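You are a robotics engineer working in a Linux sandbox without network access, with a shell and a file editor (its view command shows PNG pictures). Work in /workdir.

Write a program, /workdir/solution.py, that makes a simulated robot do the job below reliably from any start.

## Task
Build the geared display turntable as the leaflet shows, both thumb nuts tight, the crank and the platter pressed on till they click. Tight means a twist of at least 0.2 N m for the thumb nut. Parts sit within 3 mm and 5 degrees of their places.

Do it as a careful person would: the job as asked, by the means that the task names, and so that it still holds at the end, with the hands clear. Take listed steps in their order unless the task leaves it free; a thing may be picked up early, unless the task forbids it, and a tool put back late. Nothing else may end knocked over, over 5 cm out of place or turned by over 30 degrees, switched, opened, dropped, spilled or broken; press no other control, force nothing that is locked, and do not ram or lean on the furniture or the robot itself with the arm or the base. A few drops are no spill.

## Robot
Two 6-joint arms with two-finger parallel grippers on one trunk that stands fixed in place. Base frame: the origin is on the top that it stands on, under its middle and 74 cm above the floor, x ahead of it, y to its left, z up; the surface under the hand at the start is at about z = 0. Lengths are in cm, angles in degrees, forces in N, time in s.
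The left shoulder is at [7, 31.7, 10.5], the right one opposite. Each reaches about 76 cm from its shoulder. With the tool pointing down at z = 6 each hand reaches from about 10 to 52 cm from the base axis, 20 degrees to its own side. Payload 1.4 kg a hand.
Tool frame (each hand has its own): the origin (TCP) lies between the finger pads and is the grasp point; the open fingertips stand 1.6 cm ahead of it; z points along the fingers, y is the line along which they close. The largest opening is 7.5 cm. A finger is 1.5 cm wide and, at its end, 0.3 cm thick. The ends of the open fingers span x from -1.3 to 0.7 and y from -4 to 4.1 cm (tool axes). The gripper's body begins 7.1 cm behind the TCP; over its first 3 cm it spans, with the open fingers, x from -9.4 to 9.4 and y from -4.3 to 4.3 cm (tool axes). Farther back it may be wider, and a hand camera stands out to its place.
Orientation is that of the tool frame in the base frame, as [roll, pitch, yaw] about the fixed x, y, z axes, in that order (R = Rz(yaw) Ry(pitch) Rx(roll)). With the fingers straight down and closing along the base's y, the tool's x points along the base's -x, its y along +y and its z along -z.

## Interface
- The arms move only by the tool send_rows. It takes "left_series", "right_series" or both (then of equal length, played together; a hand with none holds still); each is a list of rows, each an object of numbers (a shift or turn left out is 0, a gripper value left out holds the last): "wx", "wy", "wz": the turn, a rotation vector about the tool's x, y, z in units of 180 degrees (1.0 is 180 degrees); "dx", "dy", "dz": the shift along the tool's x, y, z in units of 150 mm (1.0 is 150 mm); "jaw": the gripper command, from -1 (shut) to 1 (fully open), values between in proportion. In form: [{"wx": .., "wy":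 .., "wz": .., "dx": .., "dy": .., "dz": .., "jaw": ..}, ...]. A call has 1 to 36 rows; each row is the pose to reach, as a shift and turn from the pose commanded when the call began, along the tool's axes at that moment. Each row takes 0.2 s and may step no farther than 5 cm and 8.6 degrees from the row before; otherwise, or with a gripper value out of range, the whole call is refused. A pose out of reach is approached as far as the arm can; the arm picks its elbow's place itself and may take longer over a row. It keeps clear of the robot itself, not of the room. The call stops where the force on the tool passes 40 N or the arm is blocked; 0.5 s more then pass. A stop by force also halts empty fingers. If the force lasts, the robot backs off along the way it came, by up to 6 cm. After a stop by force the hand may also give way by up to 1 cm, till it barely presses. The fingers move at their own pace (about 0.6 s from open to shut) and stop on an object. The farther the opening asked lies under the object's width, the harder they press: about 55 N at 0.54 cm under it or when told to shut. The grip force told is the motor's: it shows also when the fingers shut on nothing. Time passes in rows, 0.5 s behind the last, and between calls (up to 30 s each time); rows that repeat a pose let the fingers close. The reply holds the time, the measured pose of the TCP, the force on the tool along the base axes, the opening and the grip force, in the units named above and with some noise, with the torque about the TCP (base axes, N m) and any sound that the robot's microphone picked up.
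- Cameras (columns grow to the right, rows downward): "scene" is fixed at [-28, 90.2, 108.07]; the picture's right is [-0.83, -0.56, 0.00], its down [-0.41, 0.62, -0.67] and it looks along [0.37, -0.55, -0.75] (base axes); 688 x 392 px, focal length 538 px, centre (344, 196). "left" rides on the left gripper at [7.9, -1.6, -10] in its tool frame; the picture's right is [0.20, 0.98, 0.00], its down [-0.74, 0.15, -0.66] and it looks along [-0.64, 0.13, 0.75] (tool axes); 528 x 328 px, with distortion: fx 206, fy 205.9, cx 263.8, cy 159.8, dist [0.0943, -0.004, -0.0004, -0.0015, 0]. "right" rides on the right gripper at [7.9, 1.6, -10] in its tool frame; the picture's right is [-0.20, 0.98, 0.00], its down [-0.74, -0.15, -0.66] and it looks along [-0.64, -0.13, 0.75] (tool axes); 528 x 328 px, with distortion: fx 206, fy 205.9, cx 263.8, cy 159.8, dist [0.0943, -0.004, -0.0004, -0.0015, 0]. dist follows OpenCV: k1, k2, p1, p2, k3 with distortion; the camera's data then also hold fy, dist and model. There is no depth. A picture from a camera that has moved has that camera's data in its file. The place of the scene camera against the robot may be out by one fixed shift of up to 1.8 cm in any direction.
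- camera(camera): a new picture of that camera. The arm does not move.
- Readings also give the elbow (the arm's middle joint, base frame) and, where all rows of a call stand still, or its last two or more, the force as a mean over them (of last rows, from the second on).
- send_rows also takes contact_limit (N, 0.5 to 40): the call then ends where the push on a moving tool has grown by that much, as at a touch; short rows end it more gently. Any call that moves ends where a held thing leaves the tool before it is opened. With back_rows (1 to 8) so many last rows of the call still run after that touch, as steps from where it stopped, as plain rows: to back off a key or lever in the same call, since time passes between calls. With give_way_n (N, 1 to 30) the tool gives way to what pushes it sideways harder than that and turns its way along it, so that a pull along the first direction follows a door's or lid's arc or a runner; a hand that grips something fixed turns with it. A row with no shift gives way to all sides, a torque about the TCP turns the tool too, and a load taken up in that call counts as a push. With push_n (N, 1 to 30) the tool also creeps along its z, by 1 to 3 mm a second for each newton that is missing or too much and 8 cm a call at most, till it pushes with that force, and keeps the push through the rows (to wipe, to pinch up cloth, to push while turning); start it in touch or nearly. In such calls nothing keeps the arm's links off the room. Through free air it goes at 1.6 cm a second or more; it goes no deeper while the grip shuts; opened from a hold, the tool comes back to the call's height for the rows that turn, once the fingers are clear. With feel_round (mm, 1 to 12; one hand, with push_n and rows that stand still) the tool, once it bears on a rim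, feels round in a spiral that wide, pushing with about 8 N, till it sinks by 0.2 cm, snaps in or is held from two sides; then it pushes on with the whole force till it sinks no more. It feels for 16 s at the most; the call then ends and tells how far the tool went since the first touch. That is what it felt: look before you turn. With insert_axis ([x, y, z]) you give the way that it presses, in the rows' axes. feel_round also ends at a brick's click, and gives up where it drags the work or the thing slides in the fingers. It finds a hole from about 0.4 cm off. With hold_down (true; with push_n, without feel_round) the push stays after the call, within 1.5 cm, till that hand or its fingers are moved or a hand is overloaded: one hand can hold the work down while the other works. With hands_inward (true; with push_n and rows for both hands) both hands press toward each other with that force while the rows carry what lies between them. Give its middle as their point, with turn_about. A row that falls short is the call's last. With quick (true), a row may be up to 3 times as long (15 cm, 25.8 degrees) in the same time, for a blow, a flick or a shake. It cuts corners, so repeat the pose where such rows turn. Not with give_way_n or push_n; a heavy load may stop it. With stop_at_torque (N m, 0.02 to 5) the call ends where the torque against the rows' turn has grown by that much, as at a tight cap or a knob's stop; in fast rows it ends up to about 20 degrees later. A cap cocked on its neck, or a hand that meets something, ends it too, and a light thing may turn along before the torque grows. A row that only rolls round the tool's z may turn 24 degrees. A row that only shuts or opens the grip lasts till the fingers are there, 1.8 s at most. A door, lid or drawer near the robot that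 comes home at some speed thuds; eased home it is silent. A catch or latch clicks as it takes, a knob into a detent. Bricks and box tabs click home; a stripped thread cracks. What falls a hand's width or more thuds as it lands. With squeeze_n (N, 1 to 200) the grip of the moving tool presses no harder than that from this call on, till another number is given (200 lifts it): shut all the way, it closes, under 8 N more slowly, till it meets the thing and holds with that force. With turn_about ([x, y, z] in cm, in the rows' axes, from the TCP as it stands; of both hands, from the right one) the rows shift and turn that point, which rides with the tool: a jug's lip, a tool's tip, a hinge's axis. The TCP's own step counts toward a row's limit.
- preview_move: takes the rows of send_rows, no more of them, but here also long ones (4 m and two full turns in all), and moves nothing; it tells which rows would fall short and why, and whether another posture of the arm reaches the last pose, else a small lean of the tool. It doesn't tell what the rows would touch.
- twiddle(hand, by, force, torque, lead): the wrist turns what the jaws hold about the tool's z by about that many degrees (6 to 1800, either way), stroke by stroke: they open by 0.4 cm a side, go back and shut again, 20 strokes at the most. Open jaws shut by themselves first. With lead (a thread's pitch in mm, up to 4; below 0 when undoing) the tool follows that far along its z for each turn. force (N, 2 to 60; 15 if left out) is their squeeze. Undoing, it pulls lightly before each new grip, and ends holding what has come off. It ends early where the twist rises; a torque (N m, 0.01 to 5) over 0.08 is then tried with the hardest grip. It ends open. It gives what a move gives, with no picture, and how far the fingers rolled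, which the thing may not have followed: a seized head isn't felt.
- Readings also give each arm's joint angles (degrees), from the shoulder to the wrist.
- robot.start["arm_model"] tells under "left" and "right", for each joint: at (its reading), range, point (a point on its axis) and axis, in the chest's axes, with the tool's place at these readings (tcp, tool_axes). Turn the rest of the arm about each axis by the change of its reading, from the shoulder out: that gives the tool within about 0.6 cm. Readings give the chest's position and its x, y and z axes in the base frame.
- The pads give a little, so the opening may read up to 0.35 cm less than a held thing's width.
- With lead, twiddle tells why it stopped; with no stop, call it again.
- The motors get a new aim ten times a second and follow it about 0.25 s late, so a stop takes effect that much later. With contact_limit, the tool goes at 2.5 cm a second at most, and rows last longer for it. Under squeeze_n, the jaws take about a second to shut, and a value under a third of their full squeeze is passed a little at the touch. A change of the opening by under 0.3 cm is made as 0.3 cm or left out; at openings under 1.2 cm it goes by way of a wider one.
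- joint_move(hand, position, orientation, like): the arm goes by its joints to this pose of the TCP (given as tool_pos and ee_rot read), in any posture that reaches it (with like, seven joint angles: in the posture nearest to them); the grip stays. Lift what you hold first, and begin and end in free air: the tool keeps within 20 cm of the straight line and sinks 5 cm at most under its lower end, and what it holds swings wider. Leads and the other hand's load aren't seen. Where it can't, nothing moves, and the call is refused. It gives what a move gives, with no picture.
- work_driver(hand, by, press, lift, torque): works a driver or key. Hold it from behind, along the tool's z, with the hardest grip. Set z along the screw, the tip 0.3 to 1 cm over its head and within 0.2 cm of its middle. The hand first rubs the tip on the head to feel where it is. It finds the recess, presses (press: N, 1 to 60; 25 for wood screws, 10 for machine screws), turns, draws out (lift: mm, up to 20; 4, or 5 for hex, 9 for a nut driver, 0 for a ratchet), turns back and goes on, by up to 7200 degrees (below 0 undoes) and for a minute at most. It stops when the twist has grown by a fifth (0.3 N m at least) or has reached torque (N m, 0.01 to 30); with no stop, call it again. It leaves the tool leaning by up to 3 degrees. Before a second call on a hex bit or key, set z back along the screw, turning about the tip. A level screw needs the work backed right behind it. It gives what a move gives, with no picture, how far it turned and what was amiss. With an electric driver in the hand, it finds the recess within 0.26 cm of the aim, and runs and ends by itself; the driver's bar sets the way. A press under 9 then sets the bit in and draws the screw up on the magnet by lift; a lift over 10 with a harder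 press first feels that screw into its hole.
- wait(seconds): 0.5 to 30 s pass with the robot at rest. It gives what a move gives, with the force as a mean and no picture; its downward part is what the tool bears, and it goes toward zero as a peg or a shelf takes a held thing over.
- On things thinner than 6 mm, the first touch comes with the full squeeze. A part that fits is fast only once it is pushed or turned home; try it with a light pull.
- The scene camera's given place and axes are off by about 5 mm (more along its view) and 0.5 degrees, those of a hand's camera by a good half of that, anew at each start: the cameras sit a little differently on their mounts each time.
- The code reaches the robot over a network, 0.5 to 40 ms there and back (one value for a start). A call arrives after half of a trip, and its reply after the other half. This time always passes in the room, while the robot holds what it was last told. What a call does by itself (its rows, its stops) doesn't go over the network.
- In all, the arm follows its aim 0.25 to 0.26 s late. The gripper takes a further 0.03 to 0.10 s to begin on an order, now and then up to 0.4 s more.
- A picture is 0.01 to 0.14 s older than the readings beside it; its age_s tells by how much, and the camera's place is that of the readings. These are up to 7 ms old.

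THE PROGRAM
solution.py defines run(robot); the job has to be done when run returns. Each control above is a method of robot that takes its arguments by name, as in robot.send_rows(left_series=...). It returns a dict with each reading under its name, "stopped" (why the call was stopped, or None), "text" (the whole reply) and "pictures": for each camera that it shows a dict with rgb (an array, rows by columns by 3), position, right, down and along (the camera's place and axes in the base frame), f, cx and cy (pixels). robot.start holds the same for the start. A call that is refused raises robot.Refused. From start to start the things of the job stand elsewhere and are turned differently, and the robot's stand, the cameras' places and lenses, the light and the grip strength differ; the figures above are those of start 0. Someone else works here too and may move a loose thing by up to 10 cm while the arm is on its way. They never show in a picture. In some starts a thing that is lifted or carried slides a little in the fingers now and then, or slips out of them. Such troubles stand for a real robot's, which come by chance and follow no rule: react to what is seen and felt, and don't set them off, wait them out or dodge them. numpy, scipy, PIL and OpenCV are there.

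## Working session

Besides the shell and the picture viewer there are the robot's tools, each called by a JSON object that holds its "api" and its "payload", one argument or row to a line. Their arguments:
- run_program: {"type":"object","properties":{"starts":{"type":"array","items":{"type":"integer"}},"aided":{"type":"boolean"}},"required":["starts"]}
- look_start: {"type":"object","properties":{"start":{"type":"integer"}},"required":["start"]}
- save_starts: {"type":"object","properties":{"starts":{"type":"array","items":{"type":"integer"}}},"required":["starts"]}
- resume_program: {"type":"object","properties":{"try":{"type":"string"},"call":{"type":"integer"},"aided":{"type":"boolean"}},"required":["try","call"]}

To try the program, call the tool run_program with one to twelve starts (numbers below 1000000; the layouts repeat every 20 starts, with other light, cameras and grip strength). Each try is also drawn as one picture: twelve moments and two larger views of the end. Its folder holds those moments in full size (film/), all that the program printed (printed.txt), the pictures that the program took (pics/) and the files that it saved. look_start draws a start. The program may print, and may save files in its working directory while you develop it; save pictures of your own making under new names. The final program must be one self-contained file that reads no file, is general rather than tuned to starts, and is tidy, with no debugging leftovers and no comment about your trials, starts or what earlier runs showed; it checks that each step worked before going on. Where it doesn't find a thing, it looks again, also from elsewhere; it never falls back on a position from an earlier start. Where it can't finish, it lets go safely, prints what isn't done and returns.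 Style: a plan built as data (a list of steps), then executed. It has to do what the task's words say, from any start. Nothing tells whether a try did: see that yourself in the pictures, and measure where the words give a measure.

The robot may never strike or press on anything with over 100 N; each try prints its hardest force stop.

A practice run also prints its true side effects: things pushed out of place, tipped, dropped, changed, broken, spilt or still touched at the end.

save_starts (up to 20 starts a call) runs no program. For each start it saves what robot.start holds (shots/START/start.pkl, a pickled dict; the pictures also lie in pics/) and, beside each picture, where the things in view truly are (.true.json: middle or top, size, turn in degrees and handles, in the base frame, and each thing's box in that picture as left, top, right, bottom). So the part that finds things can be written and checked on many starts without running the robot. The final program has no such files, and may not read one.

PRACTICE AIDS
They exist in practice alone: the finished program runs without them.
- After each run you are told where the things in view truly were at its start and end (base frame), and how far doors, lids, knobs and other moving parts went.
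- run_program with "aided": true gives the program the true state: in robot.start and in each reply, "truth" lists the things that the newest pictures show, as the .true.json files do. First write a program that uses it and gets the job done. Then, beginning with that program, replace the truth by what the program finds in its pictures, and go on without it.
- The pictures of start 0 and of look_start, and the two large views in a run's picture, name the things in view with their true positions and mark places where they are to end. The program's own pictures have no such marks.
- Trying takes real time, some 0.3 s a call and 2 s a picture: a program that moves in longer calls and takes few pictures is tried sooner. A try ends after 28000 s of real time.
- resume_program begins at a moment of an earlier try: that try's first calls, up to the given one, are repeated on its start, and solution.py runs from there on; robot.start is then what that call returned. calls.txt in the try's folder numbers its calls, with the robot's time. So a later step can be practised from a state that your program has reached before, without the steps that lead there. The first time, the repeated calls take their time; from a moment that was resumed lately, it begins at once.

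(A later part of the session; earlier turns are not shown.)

```bash
cd /workdir && wc -l src/* && cat solution.py && cat build.py && cat src/a_geom.py src/b_solids.py
```

```text
    95 src/a_geom.py
   202 src/b_solids.py
   298 src/c_view.py
   232 src/d_arm.py
   142 src/e_kit.py
   197 src/f_belief.py
   141 src/g_motion.py
   357 src/h_seeing.py
    97 src/h_tracing.py
   341 src/i_handling.py
   288 src/j_plan.py
  2390 total
import sys; sys.path.insert(0,'/workdir')
import dev,exp2
def run(robot): exp2.main(dev.Recorder(robot))
import glob,sys
def source(): return ''.join(open(f).read() for f in sorted(glob.glob('/workdir/src/*.py')))
if __name__=='__main__':
    open('/workdir/core.py','w').write(source())
import contextlib
import copy
import itertools
import re
from collections import namedtuple

import cv2
import numpy as np
from scipy.linalg import block_diag
from scipy.spatial import ConvexHull
from scipy.spatial.transform import Rotation

# ---------------------------------------------------------------- poses (4 x 4 matrices, cm)

UP = np.array([0.0, 0.0, 1.0])
DEG = np.pi / 180


def pose(position=(0, 0, 0), rotation=None):
    T = np.eye(4)
    T[:3, 3] = position
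    if rotation is not None:
        T[:3, :3] = rotation
    return T


def turn(vector):
    return cv2.Rodrigues(np.asarray(vector, float))[0]


def turn_vector(R):
    return Rotation.from_matrix(R).as_rotvec()


def yawed(degrees):
    return turn(UP * degrees * DEG)


def tipped(axis):
    """The least rotation that takes the vertical to axis."""
    return turn(unit(np.cross(UP, axis)) * np.arccos(np.clip(axis[2], -1, 1)))


def inverse(T):
    return pose(-T[:3, :3].T @ T[:3, 3], T[:3, :3].T)


def apply(T, points):
    return np.asarray(points, float) @ T[:3, :3].T + T[:3, 3]


def nudged(T, twist):
    """T shifted by twist[:3] and turned about its own origin by twist[3:], in the outer axes."""
    return pose(T[:3, 3] + twist[:3], turn(twist[3:]) @ T[:3, :3])


def gap(A, B):
    """The twist that nudges B onto A."""
    return np.r_[A[:3, 3] - B[:3, 3], turn_vector(A[:3, :3] @ B[:3, :3].T)]


def shifted(T, shift):
    return pose(T[:3, 3] + shift, T[:3, :3])


def spun(T, centre, degrees):
    """T turned about the vertical through centre."""
    return pose(centre, yawed(degrees)) @ pose(-centre) @ T


def norm(v):
    return np.linalg.norm(v, axis=-1)


def unit(v):
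    v = np.asarray(v, float)
    return v / (norm(v)[..., None] + 1e-12)


def bearing(v):
    return np.arctan2(v[1], v[0]) / DEG


def wrapped(angle, period=360.0):
    return (angle + period / 2) % period - period / 2


def lean(T):
    """Degrees between T's z and the vertical."""
    return np.arccos(np.clip(T[2, 2], -1, 1)) / DEG


def true_rotation(M):
    u, _, vt = np.linalg.svd(M)
    return u @ vt


# ---------------------------------------------------------------- solids

PAINTS = {  # usual colour, and by how much the light may change it
    'wood': (215, 185, 135, 0), 'plate': (70, 72, 75, 0), 'flank': (95, 85, 65, 0), 'tray': (160, 167, 175, 0),
    'red': (200, 42, 42, 0), 'dark red': (140, 28, 28, 0), 'blue': (40, 95, 205, 0), 'dark blue': (25, 62, 145, 0),
    'yellow': (228, 178, 32, 0), 'dark yellow': (150, 112, 12, 0), 'brass': (150, 108, 30, 0),
    'black': (40, 40, 40, 0), 'soot': (62, 62, 62, 30), 'white': (200, 198, 190, 150), 'knob': (200, 198, 190, 150),
    'hole': (12, 10, 8, 0), 'finger': (66, 64, 60, 0), 'rack': (130, 134, 140, 90),
    'steel': (125, 120, 112, 105), 'sheet': (150, 150, 150, 170), 'bright': (215, 215, 218, 150), 'unknown': (128, 128, 128, 500),
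    'dark brass': (80, 60, 16, 250),
}
PAINT = {name: k for k, name in enumerate(PAINTS)}
COLOUR, DOUBT = np.hsplit(np.array(list(PAINTS.values()), float), [3])


def tint(rgb):
    """Colour with the brightness taken out."""
    return 700 * (rgb + 10) / (rgb.sum(-1, keepdims=True) + 30)


class Cylinder:
    """Upright cylinder; trust weighs its top rim, flanks and bottom rim as edges to look for."""

    def __init__(self, radius, z0, z1, paint, at=(0, 0), top=None, trust=(1, 1, 1), count=None):
        self.radius, self.z0, self.z1, self.at = radius, z0, z1, np.array(at, float)
        self.paint, self.top, self.trust = PAINT[paint], PAINT[top or paint], trust
        self.count = count or (int(np.clip(radius * 32, 16, 72)), int((z1 - z0) / 0.17))

    def outline(self, eye):
        around, along = self.count
        a = np.arange(around) * 2 * np.pi / around
        ring = self.at + self.radius * np.c_[np.cos(a), np.sin(a)]
        tangent = np.c_[-np.sin(a), np.cos(a), np.zeros(around)]
        to_eye = eye[:2] - self.at
        half = np.arccos(min(1.0, self.radius / max(norm(to_eye), 1e-6)))
        heights = self.z0 + (self.z1 - self.z0) * (np.arange(along) + 0.5) / max(along, 1)
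        pieces = [(np.c_[ring, np.full(around, self.z1)], tangent, self.trust[0]),
                  (np.c_[ring, np.full(around, self.z0)], tangent, self.trust[2])]
        for side in (-1, 1):
            b = bearing(to_eye) * DEG + side * half
            foot = self.at + self.radius * np.array([np.cos(b), np.sin(b)])
            pieces.append((np.c_[np.tile(foot, (along, 1)), heights], np.tile(UP, (along, 1)), self.trust[1]))
        return [piece for piece in pieces if piece[2] and len(piece[0])]

    def hit(self, eye, rays):
        o = eye[:2] - self.at
        a = rays[:, 0] ** 2 + rays[:, 1] ** 2 + 1e-12
        b = rays[:, :2] @ o
        root = b * b - a * (o @ o - self.radius ** 2)
        half = np.sqrt(np.maximum(root, 0))
        dz = np.where(abs(rays[:, 2]) < 1e-9, 1e-9, rays[:, 2])
        t0, t1 = (self.z0 - eye[2]) / dz, (self.z1 - eye[2]) / dz
        wall, cap = (-b - half) / a, np.minimum(t0, t1)
        enter = np.maximum(wall, cap)
        inside = (root > 0) & (enter > 0) & (enter <= np.minimum((-b + half) / a, np.maximum(t0, t1)))
        return np.where(inside, enter, np.inf), np.where(cap > wall, self.top, self.paint)

    def distance(self, points):
        out = np.stack([norm(points[:, :2] - self.at) - self.radius,
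                        np.maximum(points[:, 2] - self.z1, self.z0 - points[:, 2])], -1)
        return norm(np.maximum(out, 0)) + np.minimum(out.max(-1), 0)

    def corners(self):
        a = np.arange(12) * np.pi / 6
        ring = self.at + self.radius * np.c_[np.cos(a), np.sin(a)]
        return np.vstack([np.c_[ring, np.full(12, z)] for z in (self.z0, self.z1)])


class Wheel(Cylinder):
    """Toothed wheel; widths are a tooth's at its tip and root, phase is the first tooth's place in pitches."""

    def __init__(self, teeth, radius, root, widths, z0, z1, paint, top, phase=0.0, trust=(1, 0.5)):
        super().__init__(radius, z0, z1, paint, top=top)
        self.pitch, self.radii = 2 * np.pi / teeth, (radius, root)
        self.halves = (widths[0] / 2 / radius, widths[1] / 2 / root)
        self.first = phase * self.pitch
        middles = self.first + np.arange(teeth) * self.pitch
        self.pieces = []
        for z, weight in zip((z1, z0), trust):
            for side in (-1, 1):
                tip, foot = (np.c_[r * np.cos(middles + side * a), r * np.sin(middles + side * a), np.full(teeth, z)]
                             for r, a in zip(self.radii, self.halves))
                self.pieces += [(tip + (foot - tip) * share, unit(foot - tip), weight) for share in (0.25, 0.55)]

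    def toothless(self, trust):
        disc = Cylinder(np.mean(self.radii), self.z0, self.z1, 'unknown', trust=(trust,) * 3)
        disc.paint, disc.top = self.paint, self.top
        return disc

    def outline(self, eye):
        return self.pieces

    def hit(self, eye, rays):
        enter, _ = super().hit(eye, rays)
        depth, paint = np.full(len(rays), np.inf), np.full(len(rays), self.paint)
        near = np.flatnonzero(np.isfinite(enter))
        t = enter[near, None] + np.linspace(1e-4, 1.3, 16)
        p = eye + rays[near, None] * t[..., None]
        angle = abs(wrapped(np.arctan2(p[..., 1], p[..., 0]) - self.first, self.pitch))
        inside = (norm(p[..., :2]) < np.interp(angle, self.halves, self.radii)) & (p[..., 2] >= self.z0)
        first, rows = inside.argmax(1), np.arange(len(near))
        depth[near] = np.where(inside.any(1), t[rows, first], np.inf)
        paint[near[p[rows, first, 2] > self.z1 - 1e-3]] = self.top
        return depth, paint


class Hull:
    """Convex solid; edges lists (from, to, trust) of the corners to look for."""

    def __init__(self, points, paint, top=None, edges=(), step=0.4):
        self.points, self.making = np.array(points, float), (paint, top, edges, step)
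        self.planes = np.unique(ConvexHull(self.points).equations.round(6), axis=0)
        self.paints = np.where(self.planes[:, 2] > 0.99, PAINT[top or paint], PAINT[paint])
        self.pieces = []
        for i, j, trust in edges:
            a, b = self.points[i], self.points[j]
            n = max(1, int(norm(b - a) / step + 0.37))
            if trust:
                self.pieces.append((a + np.outer((np.arange(n) + 0.5) / n, b - a),
                                    np.tile(unit(b - a), (n, 1)), trust))

    def outline(self, eye):
        return self.pieces

    def hit(self, eye, rays):
        slope = rays @ self.planes[:, :3].T
        slope[abs(slope) < 1e-9] = 1e-9
        t = -(self.planes[:, :3] @ eye + self.planes[:, 3]) / slope
        entering = np.where(slope < 0, t, -np.inf)
        enter, leave = entering.max(1), np.where(slope > 0, t, np.inf).min(1)
        return np.where((enter > 0) & (enter <= leave), enter, np.inf), self.paints[entering.argmax(1)]

    def moved(self, shift):
        return Hull(self.points + shift, *self.making)

    def distance(self, points):
        return (points @ self.planes[:, :3].T + self.planes[:, 3]).max(1)

    def corners(self):
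        return self.points


def prism(polygon, z0, z1, paint, top=None, trust=(1, 1), step=0.4):
    n = len(polygon)
    points = [(x, y, z) for z in (z1, z0) for x, y in polygon]
    edges = [(k * n + i, k * n + (i + 1) % n, trust[k]) for k in (0, 1) for i in range(n)]
    return Hull(points, paint, top, edges, step)


def block(x, y, z, paint, **more):
    return prism([(x[0], y[0]), (x[1], y[0]), (x[1], y[1]), (x[0], y[1])], z[0], z[1], paint, **more)


def bore(radius, z, at=(0, 0), trust=1):
    return Cylinder(radius, z, z + 0.004, 'hole', at, trust=(trust, 0, 0))


class Body:
    """Solids that move together; by_tint if its edges are to be sought by hue alone."""

    def __init__(self, name, solids, T=None, by_tint=False):
        self.name, self.solids, self.by_tint = name, solids, by_tint
        self.T = np.eye(4) if T is None else T
        corners = np.vstack([s.corners() for s in solids])
        self.middle = (corners.min(0) + corners.max(0)) / 2
        self.reach = norm(corners - self.middle).max() * 1.05

    def at(self, T, name=None):
        other = copy.copy(self)
        other.T, other.name = T, name or self.name
        return other

    def distance(self, points):
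        own = apply(inverse(self.T), points)
        return np.min([s.distance(own) for s in self.solids], 0)

    def outline(self, eye):
        """Edge points and tangents (own frame) seen from eye (outer frame), with their trust."""
        eye = apply(inverse(self.T), eye)
        pieces = [piece for s in self.solids for piece in s.outline(eye)] + [(np.zeros((0, 3)),) * 2 + (0,)]
        return (np.vstack([p[0] for p in pieces]), np.vstack([p[1] for p in pieces]),
                np.concatenate([np.full(len(p[0]), float(p[2])) for p in pieces]))


def cast(bodies, eye, rays):
    """Distance, paint and body number of what each unit ray from eye meets first."""
    depth = np.full(len(rays), np.inf)
    paint = np.where(rays[:, 2] < -0.2, PAINT['wood'], PAINT['unknown'])
    owner = np.full(len(rays), -1)
    for k, body in enumerate(bodies):
        to_middle = apply(body.T, body.middle) - eye
        near = np.flatnonzero(to_middle @ to_middle - (rays @ to_middle) ** 2 < body.reach ** 2)
        if not len(near):
            continue
        own_eye, own_rays = apply(inverse(body.T), eye), rays[near] @ body.T[:3, :3]
        for solid in body.solids:
            t, p = solid.hit(own_eye, own_rays)
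            first = t < depth[near]
            depth[near[first]], paint[near[first]], owner[near[first]] = t[first], p[first], k
    return depth, paint, owner
```

```bash
cd /workdir && cat src/c_view.py src/d_arm.py
```

```text
# ---------------------------------------------------------------- pictures and fitting

class View:
    """A picture with its lens and the camera's pose T (x right, y down, z along)."""

    def __init__(self, picture):
        self.raw = np.asarray(picture['rgb'], np.float32)
        self.balance(np.ones(3))
        self.size = np.array(self.rgb.shape[1::-1])
        self.f = np.array([picture['f'], picture.get('fy', picture['f'])], float)
        self.c = np.array([picture['cx'], picture['cy']], float)
        self.dist = np.array(picture.get('dist', np.zeros(5)), float)
        axes = np.array([picture[k] for k in ('right', 'down', 'along')], float).T
        self.told = pose(picture['position'], true_rotation(axes))
        self.T = self.told
        self.riding, self.passing = [], []

    @property
    def hands(self):
        """What hides the table: the bodies that ride with the camera, and the other hand."""
        return [body.at(self.T @ body.T) for body in self.riding] + self.passing

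    def balance(self, gains):
        """Takes the colour cast out; what is burnt out stays white."""
        burnt = np.clip((self.raw.min(-1, keepdims=True) - 225) / 25, 0, 1)
        self.rgb = (self.raw * (gains + (1 - gains) * burnt)).astype(np.float32)
        self.images, self.slopes = (self.rgb, tint(self.rgb)), {}

    def shows(self, points, around=()):
        """Which points are in the picture and hidden neither by a hand nor by these bodies."""
        seen = self.sees(points)
        way = points[seen] - self.eye
        seen[seen] = cast(self.hands + list(around), self.eye, unit(way))[0] > norm(way) - 0.15
        return seen

    @property
    def eye(self):
        return self.T[:3, 3]

    def project(self, points):
        p = (np.asarray(points, float) - self.eye) @ self.T[:3, :3]
        z = np.maximum(p[..., 2], 1e-3)
        x, y = np.clip(p[..., 0] / z, -2.5, 2.5), np.clip(p[..., 1] / z, -2.5, 2.5)
        k1, k2, p1, p2, k3 = self.dist
        r = x * x + y * y
        s = 1 + r * (k1 + r * (k2 + r * k3))
        return np.stack([x * s + 2 * p1 * x * y + p2 * (r + 2 * x * x),
                         y * s + p1 * (r + 2 * y * y) + 2 * p2 * x * y], -1) * self.f + self.c

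    def rays(self, pixels):
        K = np.array([[self.f[0], 0, self.c[0]], [0, self.f[1], self.c[1]], [0, 0, 1]])
        flat = cv2.undistortPoints(np.asarray(pixels, float).reshape(-1, 1, 2), K, self.dist)[:, 0]
        return unit(np.c_[flat, np.ones(len(flat))]) @ self.T[:3, :3].T

    def on_plane(self, pixels, z):
        rays = self.rays(pixels)
        return self.eye + rays * ((z - self.eye[2]) / np.minimum(rays[:, 2], -0.02))[:, None]

    def within(self, pixels, margin=3):
        return ((pixels >= margin) & (pixels <= self.size - 1 - margin)).all(-1)

    def sees(self, points, margin=3):
        return self.within(self.project(points), margin) & ((points - self.eye) @ self.T[:3, 2] > 2)

    def flow(self, points, pivot):
        """How the pixels of these points move with a twist about pivot: n x 2 x 6."""
        here = self.project(points)
        by_shift = np.stack([(self.project(points + d) - here) / 0.01 for d in np.eye(3) * 0.01], -1)
        return np.concatenate([by_shift, np.cross((points - pivot)[:, None], by_shift)], -1)

    def slope(self, blur, by_tint):
        """Colour gradients of the blurred picture, scaled so that a step reads its height."""
        if (blur, by_tint) not in self.slopes:
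            soft = cv2.GaussianBlur(self.images[by_tint], (0, 0), blur)
            gain = 2.5 * np.hypot(blur, 1.0) / 8
            self.slopes[blur, by_tint] = [cv2.Sobel(soft, cv2.CV_32F, *d, scale=gain) for d in ((1, 0), (0, 1))]
        return self.slopes[blur, by_tint]


def sample(image, pixels, how=cv2.INTER_LINEAR):
    flat = np.asarray(pixels, np.float32).reshape(-1, 2)
    rows = -(-len(flat) // 1024)
    grid = np.zeros((rows * 1024, 2), np.float32)
    grid[:len(flat)] = flat
    out = cv2.remap(image, grid.reshape(rows, 1024, 2), None, how, borderMode=cv2.BORDER_REPLICATE)
    return out.reshape(rows * 1024, -1)[:len(flat)].reshape(pixels.shape[:-1] + image.shape[2:])


def edge_strength(step, expected):
    """0 to 1: how well colour steps pass for edges with the expected change (zeros if any will do)."""
    size = norm(step)
    agree = np.einsum('...k,...k', step, expected) / (size + 1e-6)
    gate = np.where(expected.any(-1), np.clip((agree - 0.15) / 0.55, 0, 1), 0.8)
    return gate * size ** 2 / (size ** 2 + 22.0 ** 2)


class Edges:
    """The edges of a body that a view should show, given the other bodies around it."""

    def __init__(self, view, body, around, slack=2.0):
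        self.view, self.body = view, body
        points, tangents, trust = body.outline(view.eye)
        world = apply(body.T, points)
        keep = view.sees(world, 4)
        self.points, self.tangents, self.trust, self.index = points, tangents, trust, np.arange(len(points))
        self.expected = np.zeros((len(points), 3))
        self.keep(keep)
        if len(self):
            self.label(around, slack)

    def __len__(self):
        return len(self.points)

    def keep(self, which):
        for name in ('points', 'tangents', 'trust', 'expected', 'index'):
            setattr(self, name, getattr(self, name)[which])

    def label(self, around, slack):
        view, n = self.view, len(self)
        pixels, normals = self.lines()
        to_point = apply(self.body.T, self.points) - view.eye
        rays = np.vstack([unit(to_point)] + [view.rays(pixels + normals * d) for d in (-1.3, 1.3, -slack, slack)])
        bodies = [self.body] + [b for b in around if b.name != self.body.name]
        depth, paint, owner = (a.reshape(5, n) for a in cast(bodies, view.eye, rays))
        distance = norm(to_point)
        covered = ((owner[1:] > 0) & (depth[1:] < distance - 0.9)).any(0)
        colour = tint(COLOUR) if self.body.by_tint else COLOUR
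        change = colour[paint[2]] - colour[paint[1]]
        self.expected = unit(change) * (norm(change)[:, None] > DOUBT[paint[1]] + DOUBT[paint[2]])
        self.keep((depth[0] > distance - 0.12) & ~covered & (paint[1] != paint[2]))

    def lines(self):
        world = apply(self.body.T, self.points)
        pixels = self.view.project(world)
        along = unit(self.view.project(world + self.tangents @ self.body.T[:3, :3].T * 0.01) - pixels)
        return pixels, along[:, ::-1] * (1, -1)

    def match(self, spread):
        """Pixels, normals, offsets to the likeliest edges nearby, and the strengths of those."""
        pixels, normals = self.lines()
        reach = int(min(2.5 * spread + 1, 14) * 2)
        t = np.arange(-reach - 3, reach + 4) / 2
        line = pixels[:, None] + normals[:, None] * t[:, None]
        along = (normals[:, ::-1] * (1, -1))[:, None]
        image = self.view.images[self.body.by_tint]
        profile = sum(sample(image, line + along * d, cv2.INTER_CUBIC) for d in (-0.8, 0, 0.8)) / 3
        step = (profile[:, 4:] + profile[:, 3:-1] - profile[:, 1:-3] - profile[:, :-4]) * 0.8
        size, t = norm(step), t[3:-3]
        before, here, after = size[:, :-2], size[:, 1:-1], size[:, 2:]
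        strength = edge_strength(step[:, 1:-1], self.expected[:, None]) * ((here >= before) & (here > after))
        offset = t + 0.25 * np.clip((after - before) / np.maximum(2 * here - before - after, 1e-6), -1, 1)
        best = (strength * here ** 0.3 * np.exp(-0.5 * (offset / (1.5 * spread)) ** 2)).argmax(1)
        rows = np.arange(len(self))
        return pixels, normals, offset[rows, best], strength[rows, best] * self.view.within(pixels)

    def support(self):
        """The trusted edge points that lie on an edge of the picture, and all trusted ones."""
        if not len(self):
            return 0.0, 0.0
        _, _, offset, strength = self.match(0.8)
        return float((self.trust * np.minimum(1, 1.6 * strength) * np.exp(-0.5 * (offset / 0.9) ** 2)).sum()), \
            float(self.trust.sum())


Fit = namedtuple('Fit', 'T found share certainty slip')


def carried(lever):
    """Turns a twist about a pivot into the same motion's twist about the point that lever leads to."""
    carry = np.eye(6)
    carry[:3, 3:] = np.cross(np.eye(3), lever).T
    return carry


def spread_of(shift, degrees, axes=np.eye(3), lever=(0, 0, 0)):
    """Square root of a twist's covariance, from the deviations along and about axes through a pivot.

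    lever leads from the pivot to the origin of the pose that the twist nudges.
    """
    deviations = np.r_[np.broadcast_to(shift, 3), np.broadcast_to(degrees, 3) * DEG]
    return carried(lever) @ np.kron(np.eye(2), axes) @ np.diag(deviations)


def leaders(points, value, room, count, among=6000):
    """The numbers of the best points, no two of which lie within room of each other."""
    chosen = []
    for k in np.argsort(-value)[:among].tolist():
        if len(chosen) < count and (norm(points[chosen] - points[k]) > room).all():
            chosen.append(k)
    return chosen


class Fitter:
    """Moves one pose, a camera's or a body's, until the model's edges lie on the pictures' edges.

    With a body, the views are taken as they are and the body moves; without one, the single view
    moves against the marks. root is the prior's spread, as spread_of gives it. slip is the spread
    of a twist by which the first view may see the body elsewhere than the others do.
    """

    def __init__(self, views, around, root, body=None, marks=(), slip=None):
        self.views, self.around, self.root, self.body = views, around, root, body
        self.marks = [[body] if body else marks] * len(views)
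        self.mover, self.sign = (body, 1) if body else (views[0], -1)
        self.mean = self.mover.T
        self.twin, self.slip = copy.copy(self.mover), np.zeros((6, 6))
        if slip is not None:
            self.marks[0], self.slip = [self.twin], slip

    def place(self, T, slipped=np.zeros(6)):
        self.mover.T, self.twin.T = T, nudged(T, self.slip @ slipped)

    def edges(self, slack=2.0):
        found = [Edges(v, m, self.around + v.hands, slack) for v, marks in zip(self.views, self.marks) for m in marks]
        return [e for e in found if len(e)]

    def flow(self, e):
        return self.sign * e.view.flow(apply(e.body.T, e.points), self.mover.T[:3, 3])

    def whitened(self):
        return np.linalg.solve(self.root, gap(self.mover.T, self.mean))

    def guesses(self, count):
        """The likeliest poses within the prior, by random search on ever sharper pictures."""
        edges = self.edges()
        total = sum(len(e) for e in edges)
        if total < 8:
            return [self.mover.T]
        random = np.random.default_rng(0)
        for e in edges:
            e.keep(random.random(len(e)) < max(170 / total, 12 / len(e)))
        terms = [(e, *e.lines(), (self.flow(e) @ self.root).astype(np.float32)) for e in edges if len(e)]
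        flows = np.vstack([t[3] for t in terms])
        size, axes = np.linalg.eigh(np.einsum('nij,nik->jk', flows, flows) / len(flows))
        size = np.sqrt(np.maximum(size, 1e-9))
        trust = sum(e.trust.sum() for e in edges)

        def score(x, blur):
            total = 0
            for e, pixels, normals, flow in terms:
                at = pixels + (x.astype(np.float32) @ flow.reshape(-1, 6).T).reshape(len(x), -1, 2)
                gx, gy = (sample(g, at) for g in e.view.slope(blur, e.body.by_tint))
                step = gx * normals[:, :1].astype(np.float32) + gy * normals[:, 1:].astype(np.float32)
                total = total + (edge_strength(step * 0.6, e.expected.astype(np.float32))
                                 * e.view.within(at, 0)) @ e.trust
            return total / trust - 0.004 * (x ** 2).sum(1)

        x = random.normal(size=(int(np.clip(60 * np.prod(np.maximum(size / 2.5, 1)), 200, 2500)), 6)) * 1.15
        x[0] = 0
        blurs = [b for b in (5.0, 3.5, 2.2) if b < size.max() * 0.6] + [1.4, 1.4]
        for blur in blurs:
            best = x[leaders(x @ axes * size, score(x, blur), blur * 1.2, 10, 300)]
            steps = (random.normal(size=(len(best), 40, 6)) * np.minimum(0.55 * blur / size, 0.5)) @ axes.T
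            steps[:, 0] = 0
            x = (best[:, None] + steps).reshape(-1, 6)
        return [nudged(self.mover.T, self.root @ x) for x in x[leaders(x @ axes * size, score(x, 1.4), 2.5, count, 300)]]

    def refine(self, spreads):
        normal, slipped = np.eye(12), np.zeros(6)
        for k, spread in enumerate(spreads):
            if k % 3 == 0:
                edges = self.edges(max(2.0, spread))
            if not edges:
                break
            rows, misses, weights = [], [], []
            for e in edges:
                _, normals, offset, strength = e.match(spread)
                rows.append(np.einsum('ni,nij->nj', normals, self.flow(e)) @ np.c_[self.root, self.slip * (e.body is self.twin)])
                misses.append(offset)
                weights.append(strength * e.trust)
            J, miss, weight = np.vstack(rows), np.concatenate(misses), np.concatenate(weights)
            x, step = np.r_[self.whitened(), slipped], np.zeros(12)
            for _ in range(4):
                w = weight / (1 + ((miss - J @ step) / spread) ** 2) ** 2 / (0.6 + spread) ** 2
                normal = J.T @ (J * w[:, None]) + np.eye(12)
                step = np.linalg.solve(normal, J.T @ (w * miss) - x)
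            slipped = slipped + step[6:]
            self.place(nudged(self.mover.T, self.root @ step[:6]), slipped)
        found, total = np.sum([e.support() for e in self.edges()] + [(0, 1e-6)], 0)
        whiten = np.linalg.inv(self.root)
        fit = Fit(self.mover.T, found, found / total, whiten.T @ (normal[:6, :6] - np.eye(6)) @ whiten, self.slip @ slipped)
        return found * (0.5 + fit.share) - 0.5 * (self.whitened() ** 2).sum() - 0.5 * slipped @ slipped, fit

    def run(self, tries=3, enough=2.0):
        """The best fit. Unless a share of enough is reached from where the pose stands, coarse guesses are tried too."""
        def attempt(T):
            self.place(T)
            return self.refine((2.5, 1.8, 1.2, 0.9, 0.7, 0.7))

        fits = [attempt(self.mean)]
        if tries and fits[0][1].share < enough:
            self.place(self.mean)
            fits += [attempt(T) for T in self.guesses(tries)]
        best = max(fits, key=lambda f: f[0])[1]
        self.place(best.T)
        return best


# ---------------------------------------------------------------- arms

JOINTS = [0, 1, 3, 4, 5, 6]
DOWN = np.diag([-1.0, 1.0, -1.0])
STIFFNESS = np.array([80, 80, 80, 10, 10, 10.0])       # N m per radian
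FRICTION = np.array([0.45, 1.05, 1.0, 0.8, 0.8, 0.85])  # degrees by which a moving joint trails
SCATTER = np.array([0.07, 0.18, 0.2, 0.12, 0.07, 0.12])  # degrees by which a joint's landing varies
WOBBLE = 2.5 * np.array([1, 1, -1, 1, 1, 1])
SHOULDER = 1
FULL_OPENING = 7.5


class Trouble(Exception):
    """A step did not go as it should."""


class Chain:
    """Kinematics of one arm, in joint readings (degrees)."""

    def __init__(self, model, chest):
        self.zero = np.array(model['at'])[JOINTS]
        self.range = np.array(model['range'])[JOINTS]
        self.points = apply(chest, np.array(model['point'])[JOINTS])
        self.axes = unit(np.array(model['axis'])[JOINTS]) @ chest[:3, :3].T
        self.home = chest @ pose(model['tcp'], true_rotation(np.array(model['tool_axes']).T))

    def links(self, q):
        """Tool pose, and each joint's point and axis."""
        R, t, points, axes = np.eye(3), np.zeros(3), np.zeros((6, 3)), np.zeros((6, 3))
        for k, angle in enumerate((q - self.zero) * DEG):
            points[k], axes[k] = R @ self.points[k] + t, R @ self.axes[k]
            R = R @ turn(self.axes[k] * angle)
            t = points[k] - R @ self.points[k]
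        return pose(t, R) @ self.home, points, axes

    def tool(self, q):
        return self.links(q)[0]

    def jacobian(self, q, point=(0, 0, 0)):
        """Tool pose, and the twist of a point of the tool per degree of each joint."""
        T, points, axes = self.links(q)
        return T, np.c_[np.cross(axes, apply(T, point) - points), axes].T * DEG

    def solve(self, T, q):
        q = np.array(q, float)
        for _ in range(30):
            here, J = self.jacobian(q)
            miss = gap(T, here)
            if abs(miss).max() < 2e-5:
                return q
            step = np.linalg.lstsq(J, miss, rcond=1e-6)[0]
            q += step * min(1, 25 / abs(step).max())
        return None

    def room(self, q):
        """Degrees left to the nearest joint limit."""
        return min((q - self.range[:, 0]).min(), (self.range[:, 1] - q).min())


class Arm:
    """Drives one arm by its joint readings, leading each joint by the angle that friction costs."""

    def __init__(self, link, side):
        start = link.reading
        self.link, self.side = link, side
        self.chain = Chain(start['arm_model'][side], pose(start['chest position'], np.array(start['chest axes']).T))
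        self.shoulder = self.chain.points[0]
        self.q = self.chain.zero
        self.read()
        self.command = self.chain.tool(self.q)
        self.aim, self.astray = self.q.copy(), False
        self.trail = np.array([-FRICTION, FRICTION])
        link.arms.append(self)

    def __getitem__(self, name):
        return self.link.reading[self.side + '_' + name]

    def read(self):
        told = pose(self['tool_pos'], Rotation.from_euler('xyz', self['ee_rot'], degrees=True).as_matrix())
        angles = np.array(self['joint angles'])[JOINTS]
        T, J = self.chain.jacobian(angles)
        weight = np.r_[[1 / 0.015] * 3, [1 / (0.05 * DEG)] * 3][:, None]
        self.q = angles + np.linalg.lstsq(np.vstack([J * weight, np.eye(6) / 0.05]),
                                          np.r_[gap(told, T) * weight[:, 0], np.zeros(6)], rcond=None)[0]
        self.width = self['grip_width']

    def find_aim(self):
        """Rows count from an aim that a stop leaves unknown; a wobble in free air tells it, as friction evens out."""
        middle, leads = np.clip(self.q, self.chain.range[:, 0] + 4, self.chain.range[:, 1] - 4), []
        for way in (1, -1, 1, -1, 1):
            self.must(self.send([middle + way * WOBBLE] * 2))
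            leads.append(self.aim - self.q)
        self.aim = self.aim - np.mean(leads[1:], 0)
        self.command, self.astray = self.chain.tool(self.aim), False
        self.trail = np.array([-FRICTION, FRICTION])

    def halted(self, aim=None):
        self.aim = self.q.copy() if aim is None else aim
        self.command, self.astray = self.chain.tool(self.aim), True

    def send(self, aims, opening=None, **options):
        """Plays joint aims as rows; returns why the robot stopped, or None."""
        path, last = [], self.aim
        for q in aims:
            q = np.clip(q, self.chain.range[:, 0] + 0.3, self.chain.range[:, 1] - 0.3)
            step = gap(self.chain.tool(q), self.chain.tool(last))
            n = int(max(norm(step[:3]) / 4.5, norm(step[3:]) / DEG / 7.8)) + 1
            path += [last + (q - last) * k / n for k in range(1, n + 1)]
            last = q
        for first in range(0, len(path), 36):
            chunk, rows = path[first:first + 36], []
            for q in chunk:
                step = inverse(self.command) @ self.chain.tool(q)
                numbers = np.r_[step[:3, 3] / 15, turn_vector(step[:3, :3]) / np.pi]
                rows.append(dict(zip(('dx', 'dy', 'dz', 'wx', 'wy', 'wz'), numbers.tolist())))
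                if opening is not None:
                    rows[-1]['jaw'] = float(np.clip(2 * opening / FULL_OPENING - 1, -1, 1))
            reply = self.link.call('send_rows', **{self.side + '_series': rows}, **options)
            short = re.search(r'out of reach.*?row (\d+)', reply['text'])
            if reply['stopped'] or short:
                self.halted(None if reply['stopped'] else ([self.aim] + chunk)[min(int(short[1]) - 1, len(chunk))])
                return reply['stopped'] or 'out of reach'
            self.command, self.aim = self.chain.tool(chunk[-1]), chunk[-1]
        return None

    def must(self, stopped):
        if stopped:
            raise Trouble('the %s hand was stopped: %s' % (self.side, stopped))

    def slack(self):
        """The aim at which no joint is pulled either way."""
        return self.q + self.trail.mean(0)

    def follow(self, path, rest=2, learn=True, extra=0.0, **options):
        """Moves the joints along a path of readings; extra is added to the aims, as for a push."""
        start, last, aims = self.q.copy(), self.q.copy(), []
        pull = np.zeros(6)
        for q in path:
            pull = np.clip(pull + (q - last) / 0.04, -1, 1)
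            aims.append(q + self.trail.mean(0) + pull * np.diff(self.trail, axis=0)[0] / 2)
            last = q
        aims = list(np.array(aims) + extra)
        stopped = self.send(aims + aims[-1:] * rest, **options)
        if learn and not stopped and not self.astray:
            for j in np.flatnonzero((abs(pull) > 0.99) & (abs(self.q - start) > 0.5)):
                way = int(pull[j] > 0)
                known = pull[j] * (0.65 * self.trail[way, j] + 0.35 * (self.aim[j] - self.q[j]))
                self.trail[way, j] = pull[j] * np.clip(known, 0.2 * FRICTION[j], 2.0 * FRICTION[j])
        return stopped

    def correction(self, goal, point, tolerance):
        """The joint steps that best bring a point of the tool to where it is at the joint goal, and the miss.

        What a swing of the shoulder would mend counts as height. Each joint that moves lands a little off,
        so only those move that are worth it.
        """
        J = self.chain.jacobian(self.q, point)[1]
        J[:2] -= np.outer(J[:2, SHOULDER] / J[2, SHOULDER], J[2])
        J /= tolerance[:, None]
        miss = J @ (goal - self.q)
        best, least = np.zeros(6), np.inf
        for count in range(1, 7):
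            for chosen in map(list, itertools.combinations(range(6), count)):
                part = J[:, chosen]
                step = np.linalg.solve(part.T @ part + 0.3 * np.eye(count), part.T @ miss)
                cost = ((miss - part @ step) ** 2).sum() + ((part * SCATTER[chosen]) ** 2).sum() + 0.3 * step @ step
                if cost < least and abs(step).min() > 0.04:
                    best, least = np.zeros(6), cost
                    best[chosen] = step
        return best, norm(miss)

    def settle(self, goal, point=(0, 0, 0), across=0.04, height=0.15, spin=3.0, tries=12):
        """Nudges the joints until a point of the tool is that near to its goal; a joint that sticks is led farther."""
        tolerance, boost = np.array([across, across, height, 1.0 * DEG, 1.0 * DEG, spin * DEG]), np.zeros(6)
        for attempt in range(tries):
            step, miss = self.correction(goal, point, tolerance)
            if miss < 1.1 + 0.7 * attempt / tries or not step.any():
                break
            before = self.q
            boost *= boost * step >= 0
            self.must(self.follow([self.q + step], rest=1, learn=False, extra=boost * (step != 0)))
            gained = (self.q - before) * np.sign(step)
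            boost = np.where(gained < 0.5 * abs(step), boost + 0.13 * np.sign(step), boost * (step == 0))

    def bear_down(self, point, depth, force, done=lambda: False):
        """Lowers a point of the tool by the shoulder alone, which keeps it on a known arc.

        Tells whether it sank by depth before the push reached force.
        """
        def height():
            return apply(self.chain.tool(self.q), point)[2]

        goal, rest, wanted = height() - depth, self.slack(), self.q[SHOULDER]
        per_newton = self.push_aim(-UP, point)
        lever = -self.chain.jacobian(self.q, point)[1][2, SHOULDER]
        while height() > goal and not done():
            push = (wanted - self.q[SHOULDER]) / per_newton[SHOULDER]
            if push > force:
                return False
            wanted = max(wanted, self.q[SHOULDER]) + np.clip(height() - goal + 0.1, 0.2, 0.35) / lever
            aim = rest + per_newton * max(0.0, push - 1)
            aim[SHOULDER] = wanted + self.trail[1, SHOULDER]
            self.must(self.send([(self.aim + aim) / 2, aim]))
        return True

    def push_aim(self, force, point=(0, 0, 0), torque=(0, 0, 0), q=None):
        """How far the aims must lie beyond the joints for a force (N) at a point of the tool, and a torque (N m)."""
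        J = self.chain.jacobian(self.q if q is None else q, point)[1] / DEG
        return J.T @ np.r_[np.asarray(force) / 100, torque] / STIFFNESS / DEG


class Link:
    """The robot with its latest readings, and the number of clicks that it has heard."""

    clicks = 0

    def __init__(self, robot):
        self.robot, self.reading, self.arms = robot, dict(robot.start), []

    def call(self, name, **arguments):
        try:
            reply = getattr(self.robot, name)(**arguments)
        except self.robot.Refused as refusal:
            raise Trouble('the robot refused a move: %s' % refusal) from refusal
        self.clicks += bool(re.search('snap|click', str(reply.get('heard'))))
        if 'clock' in reply:
            self.reading.update(reply)
            for arm in self.arms:
                arm.read()
        return reply
```

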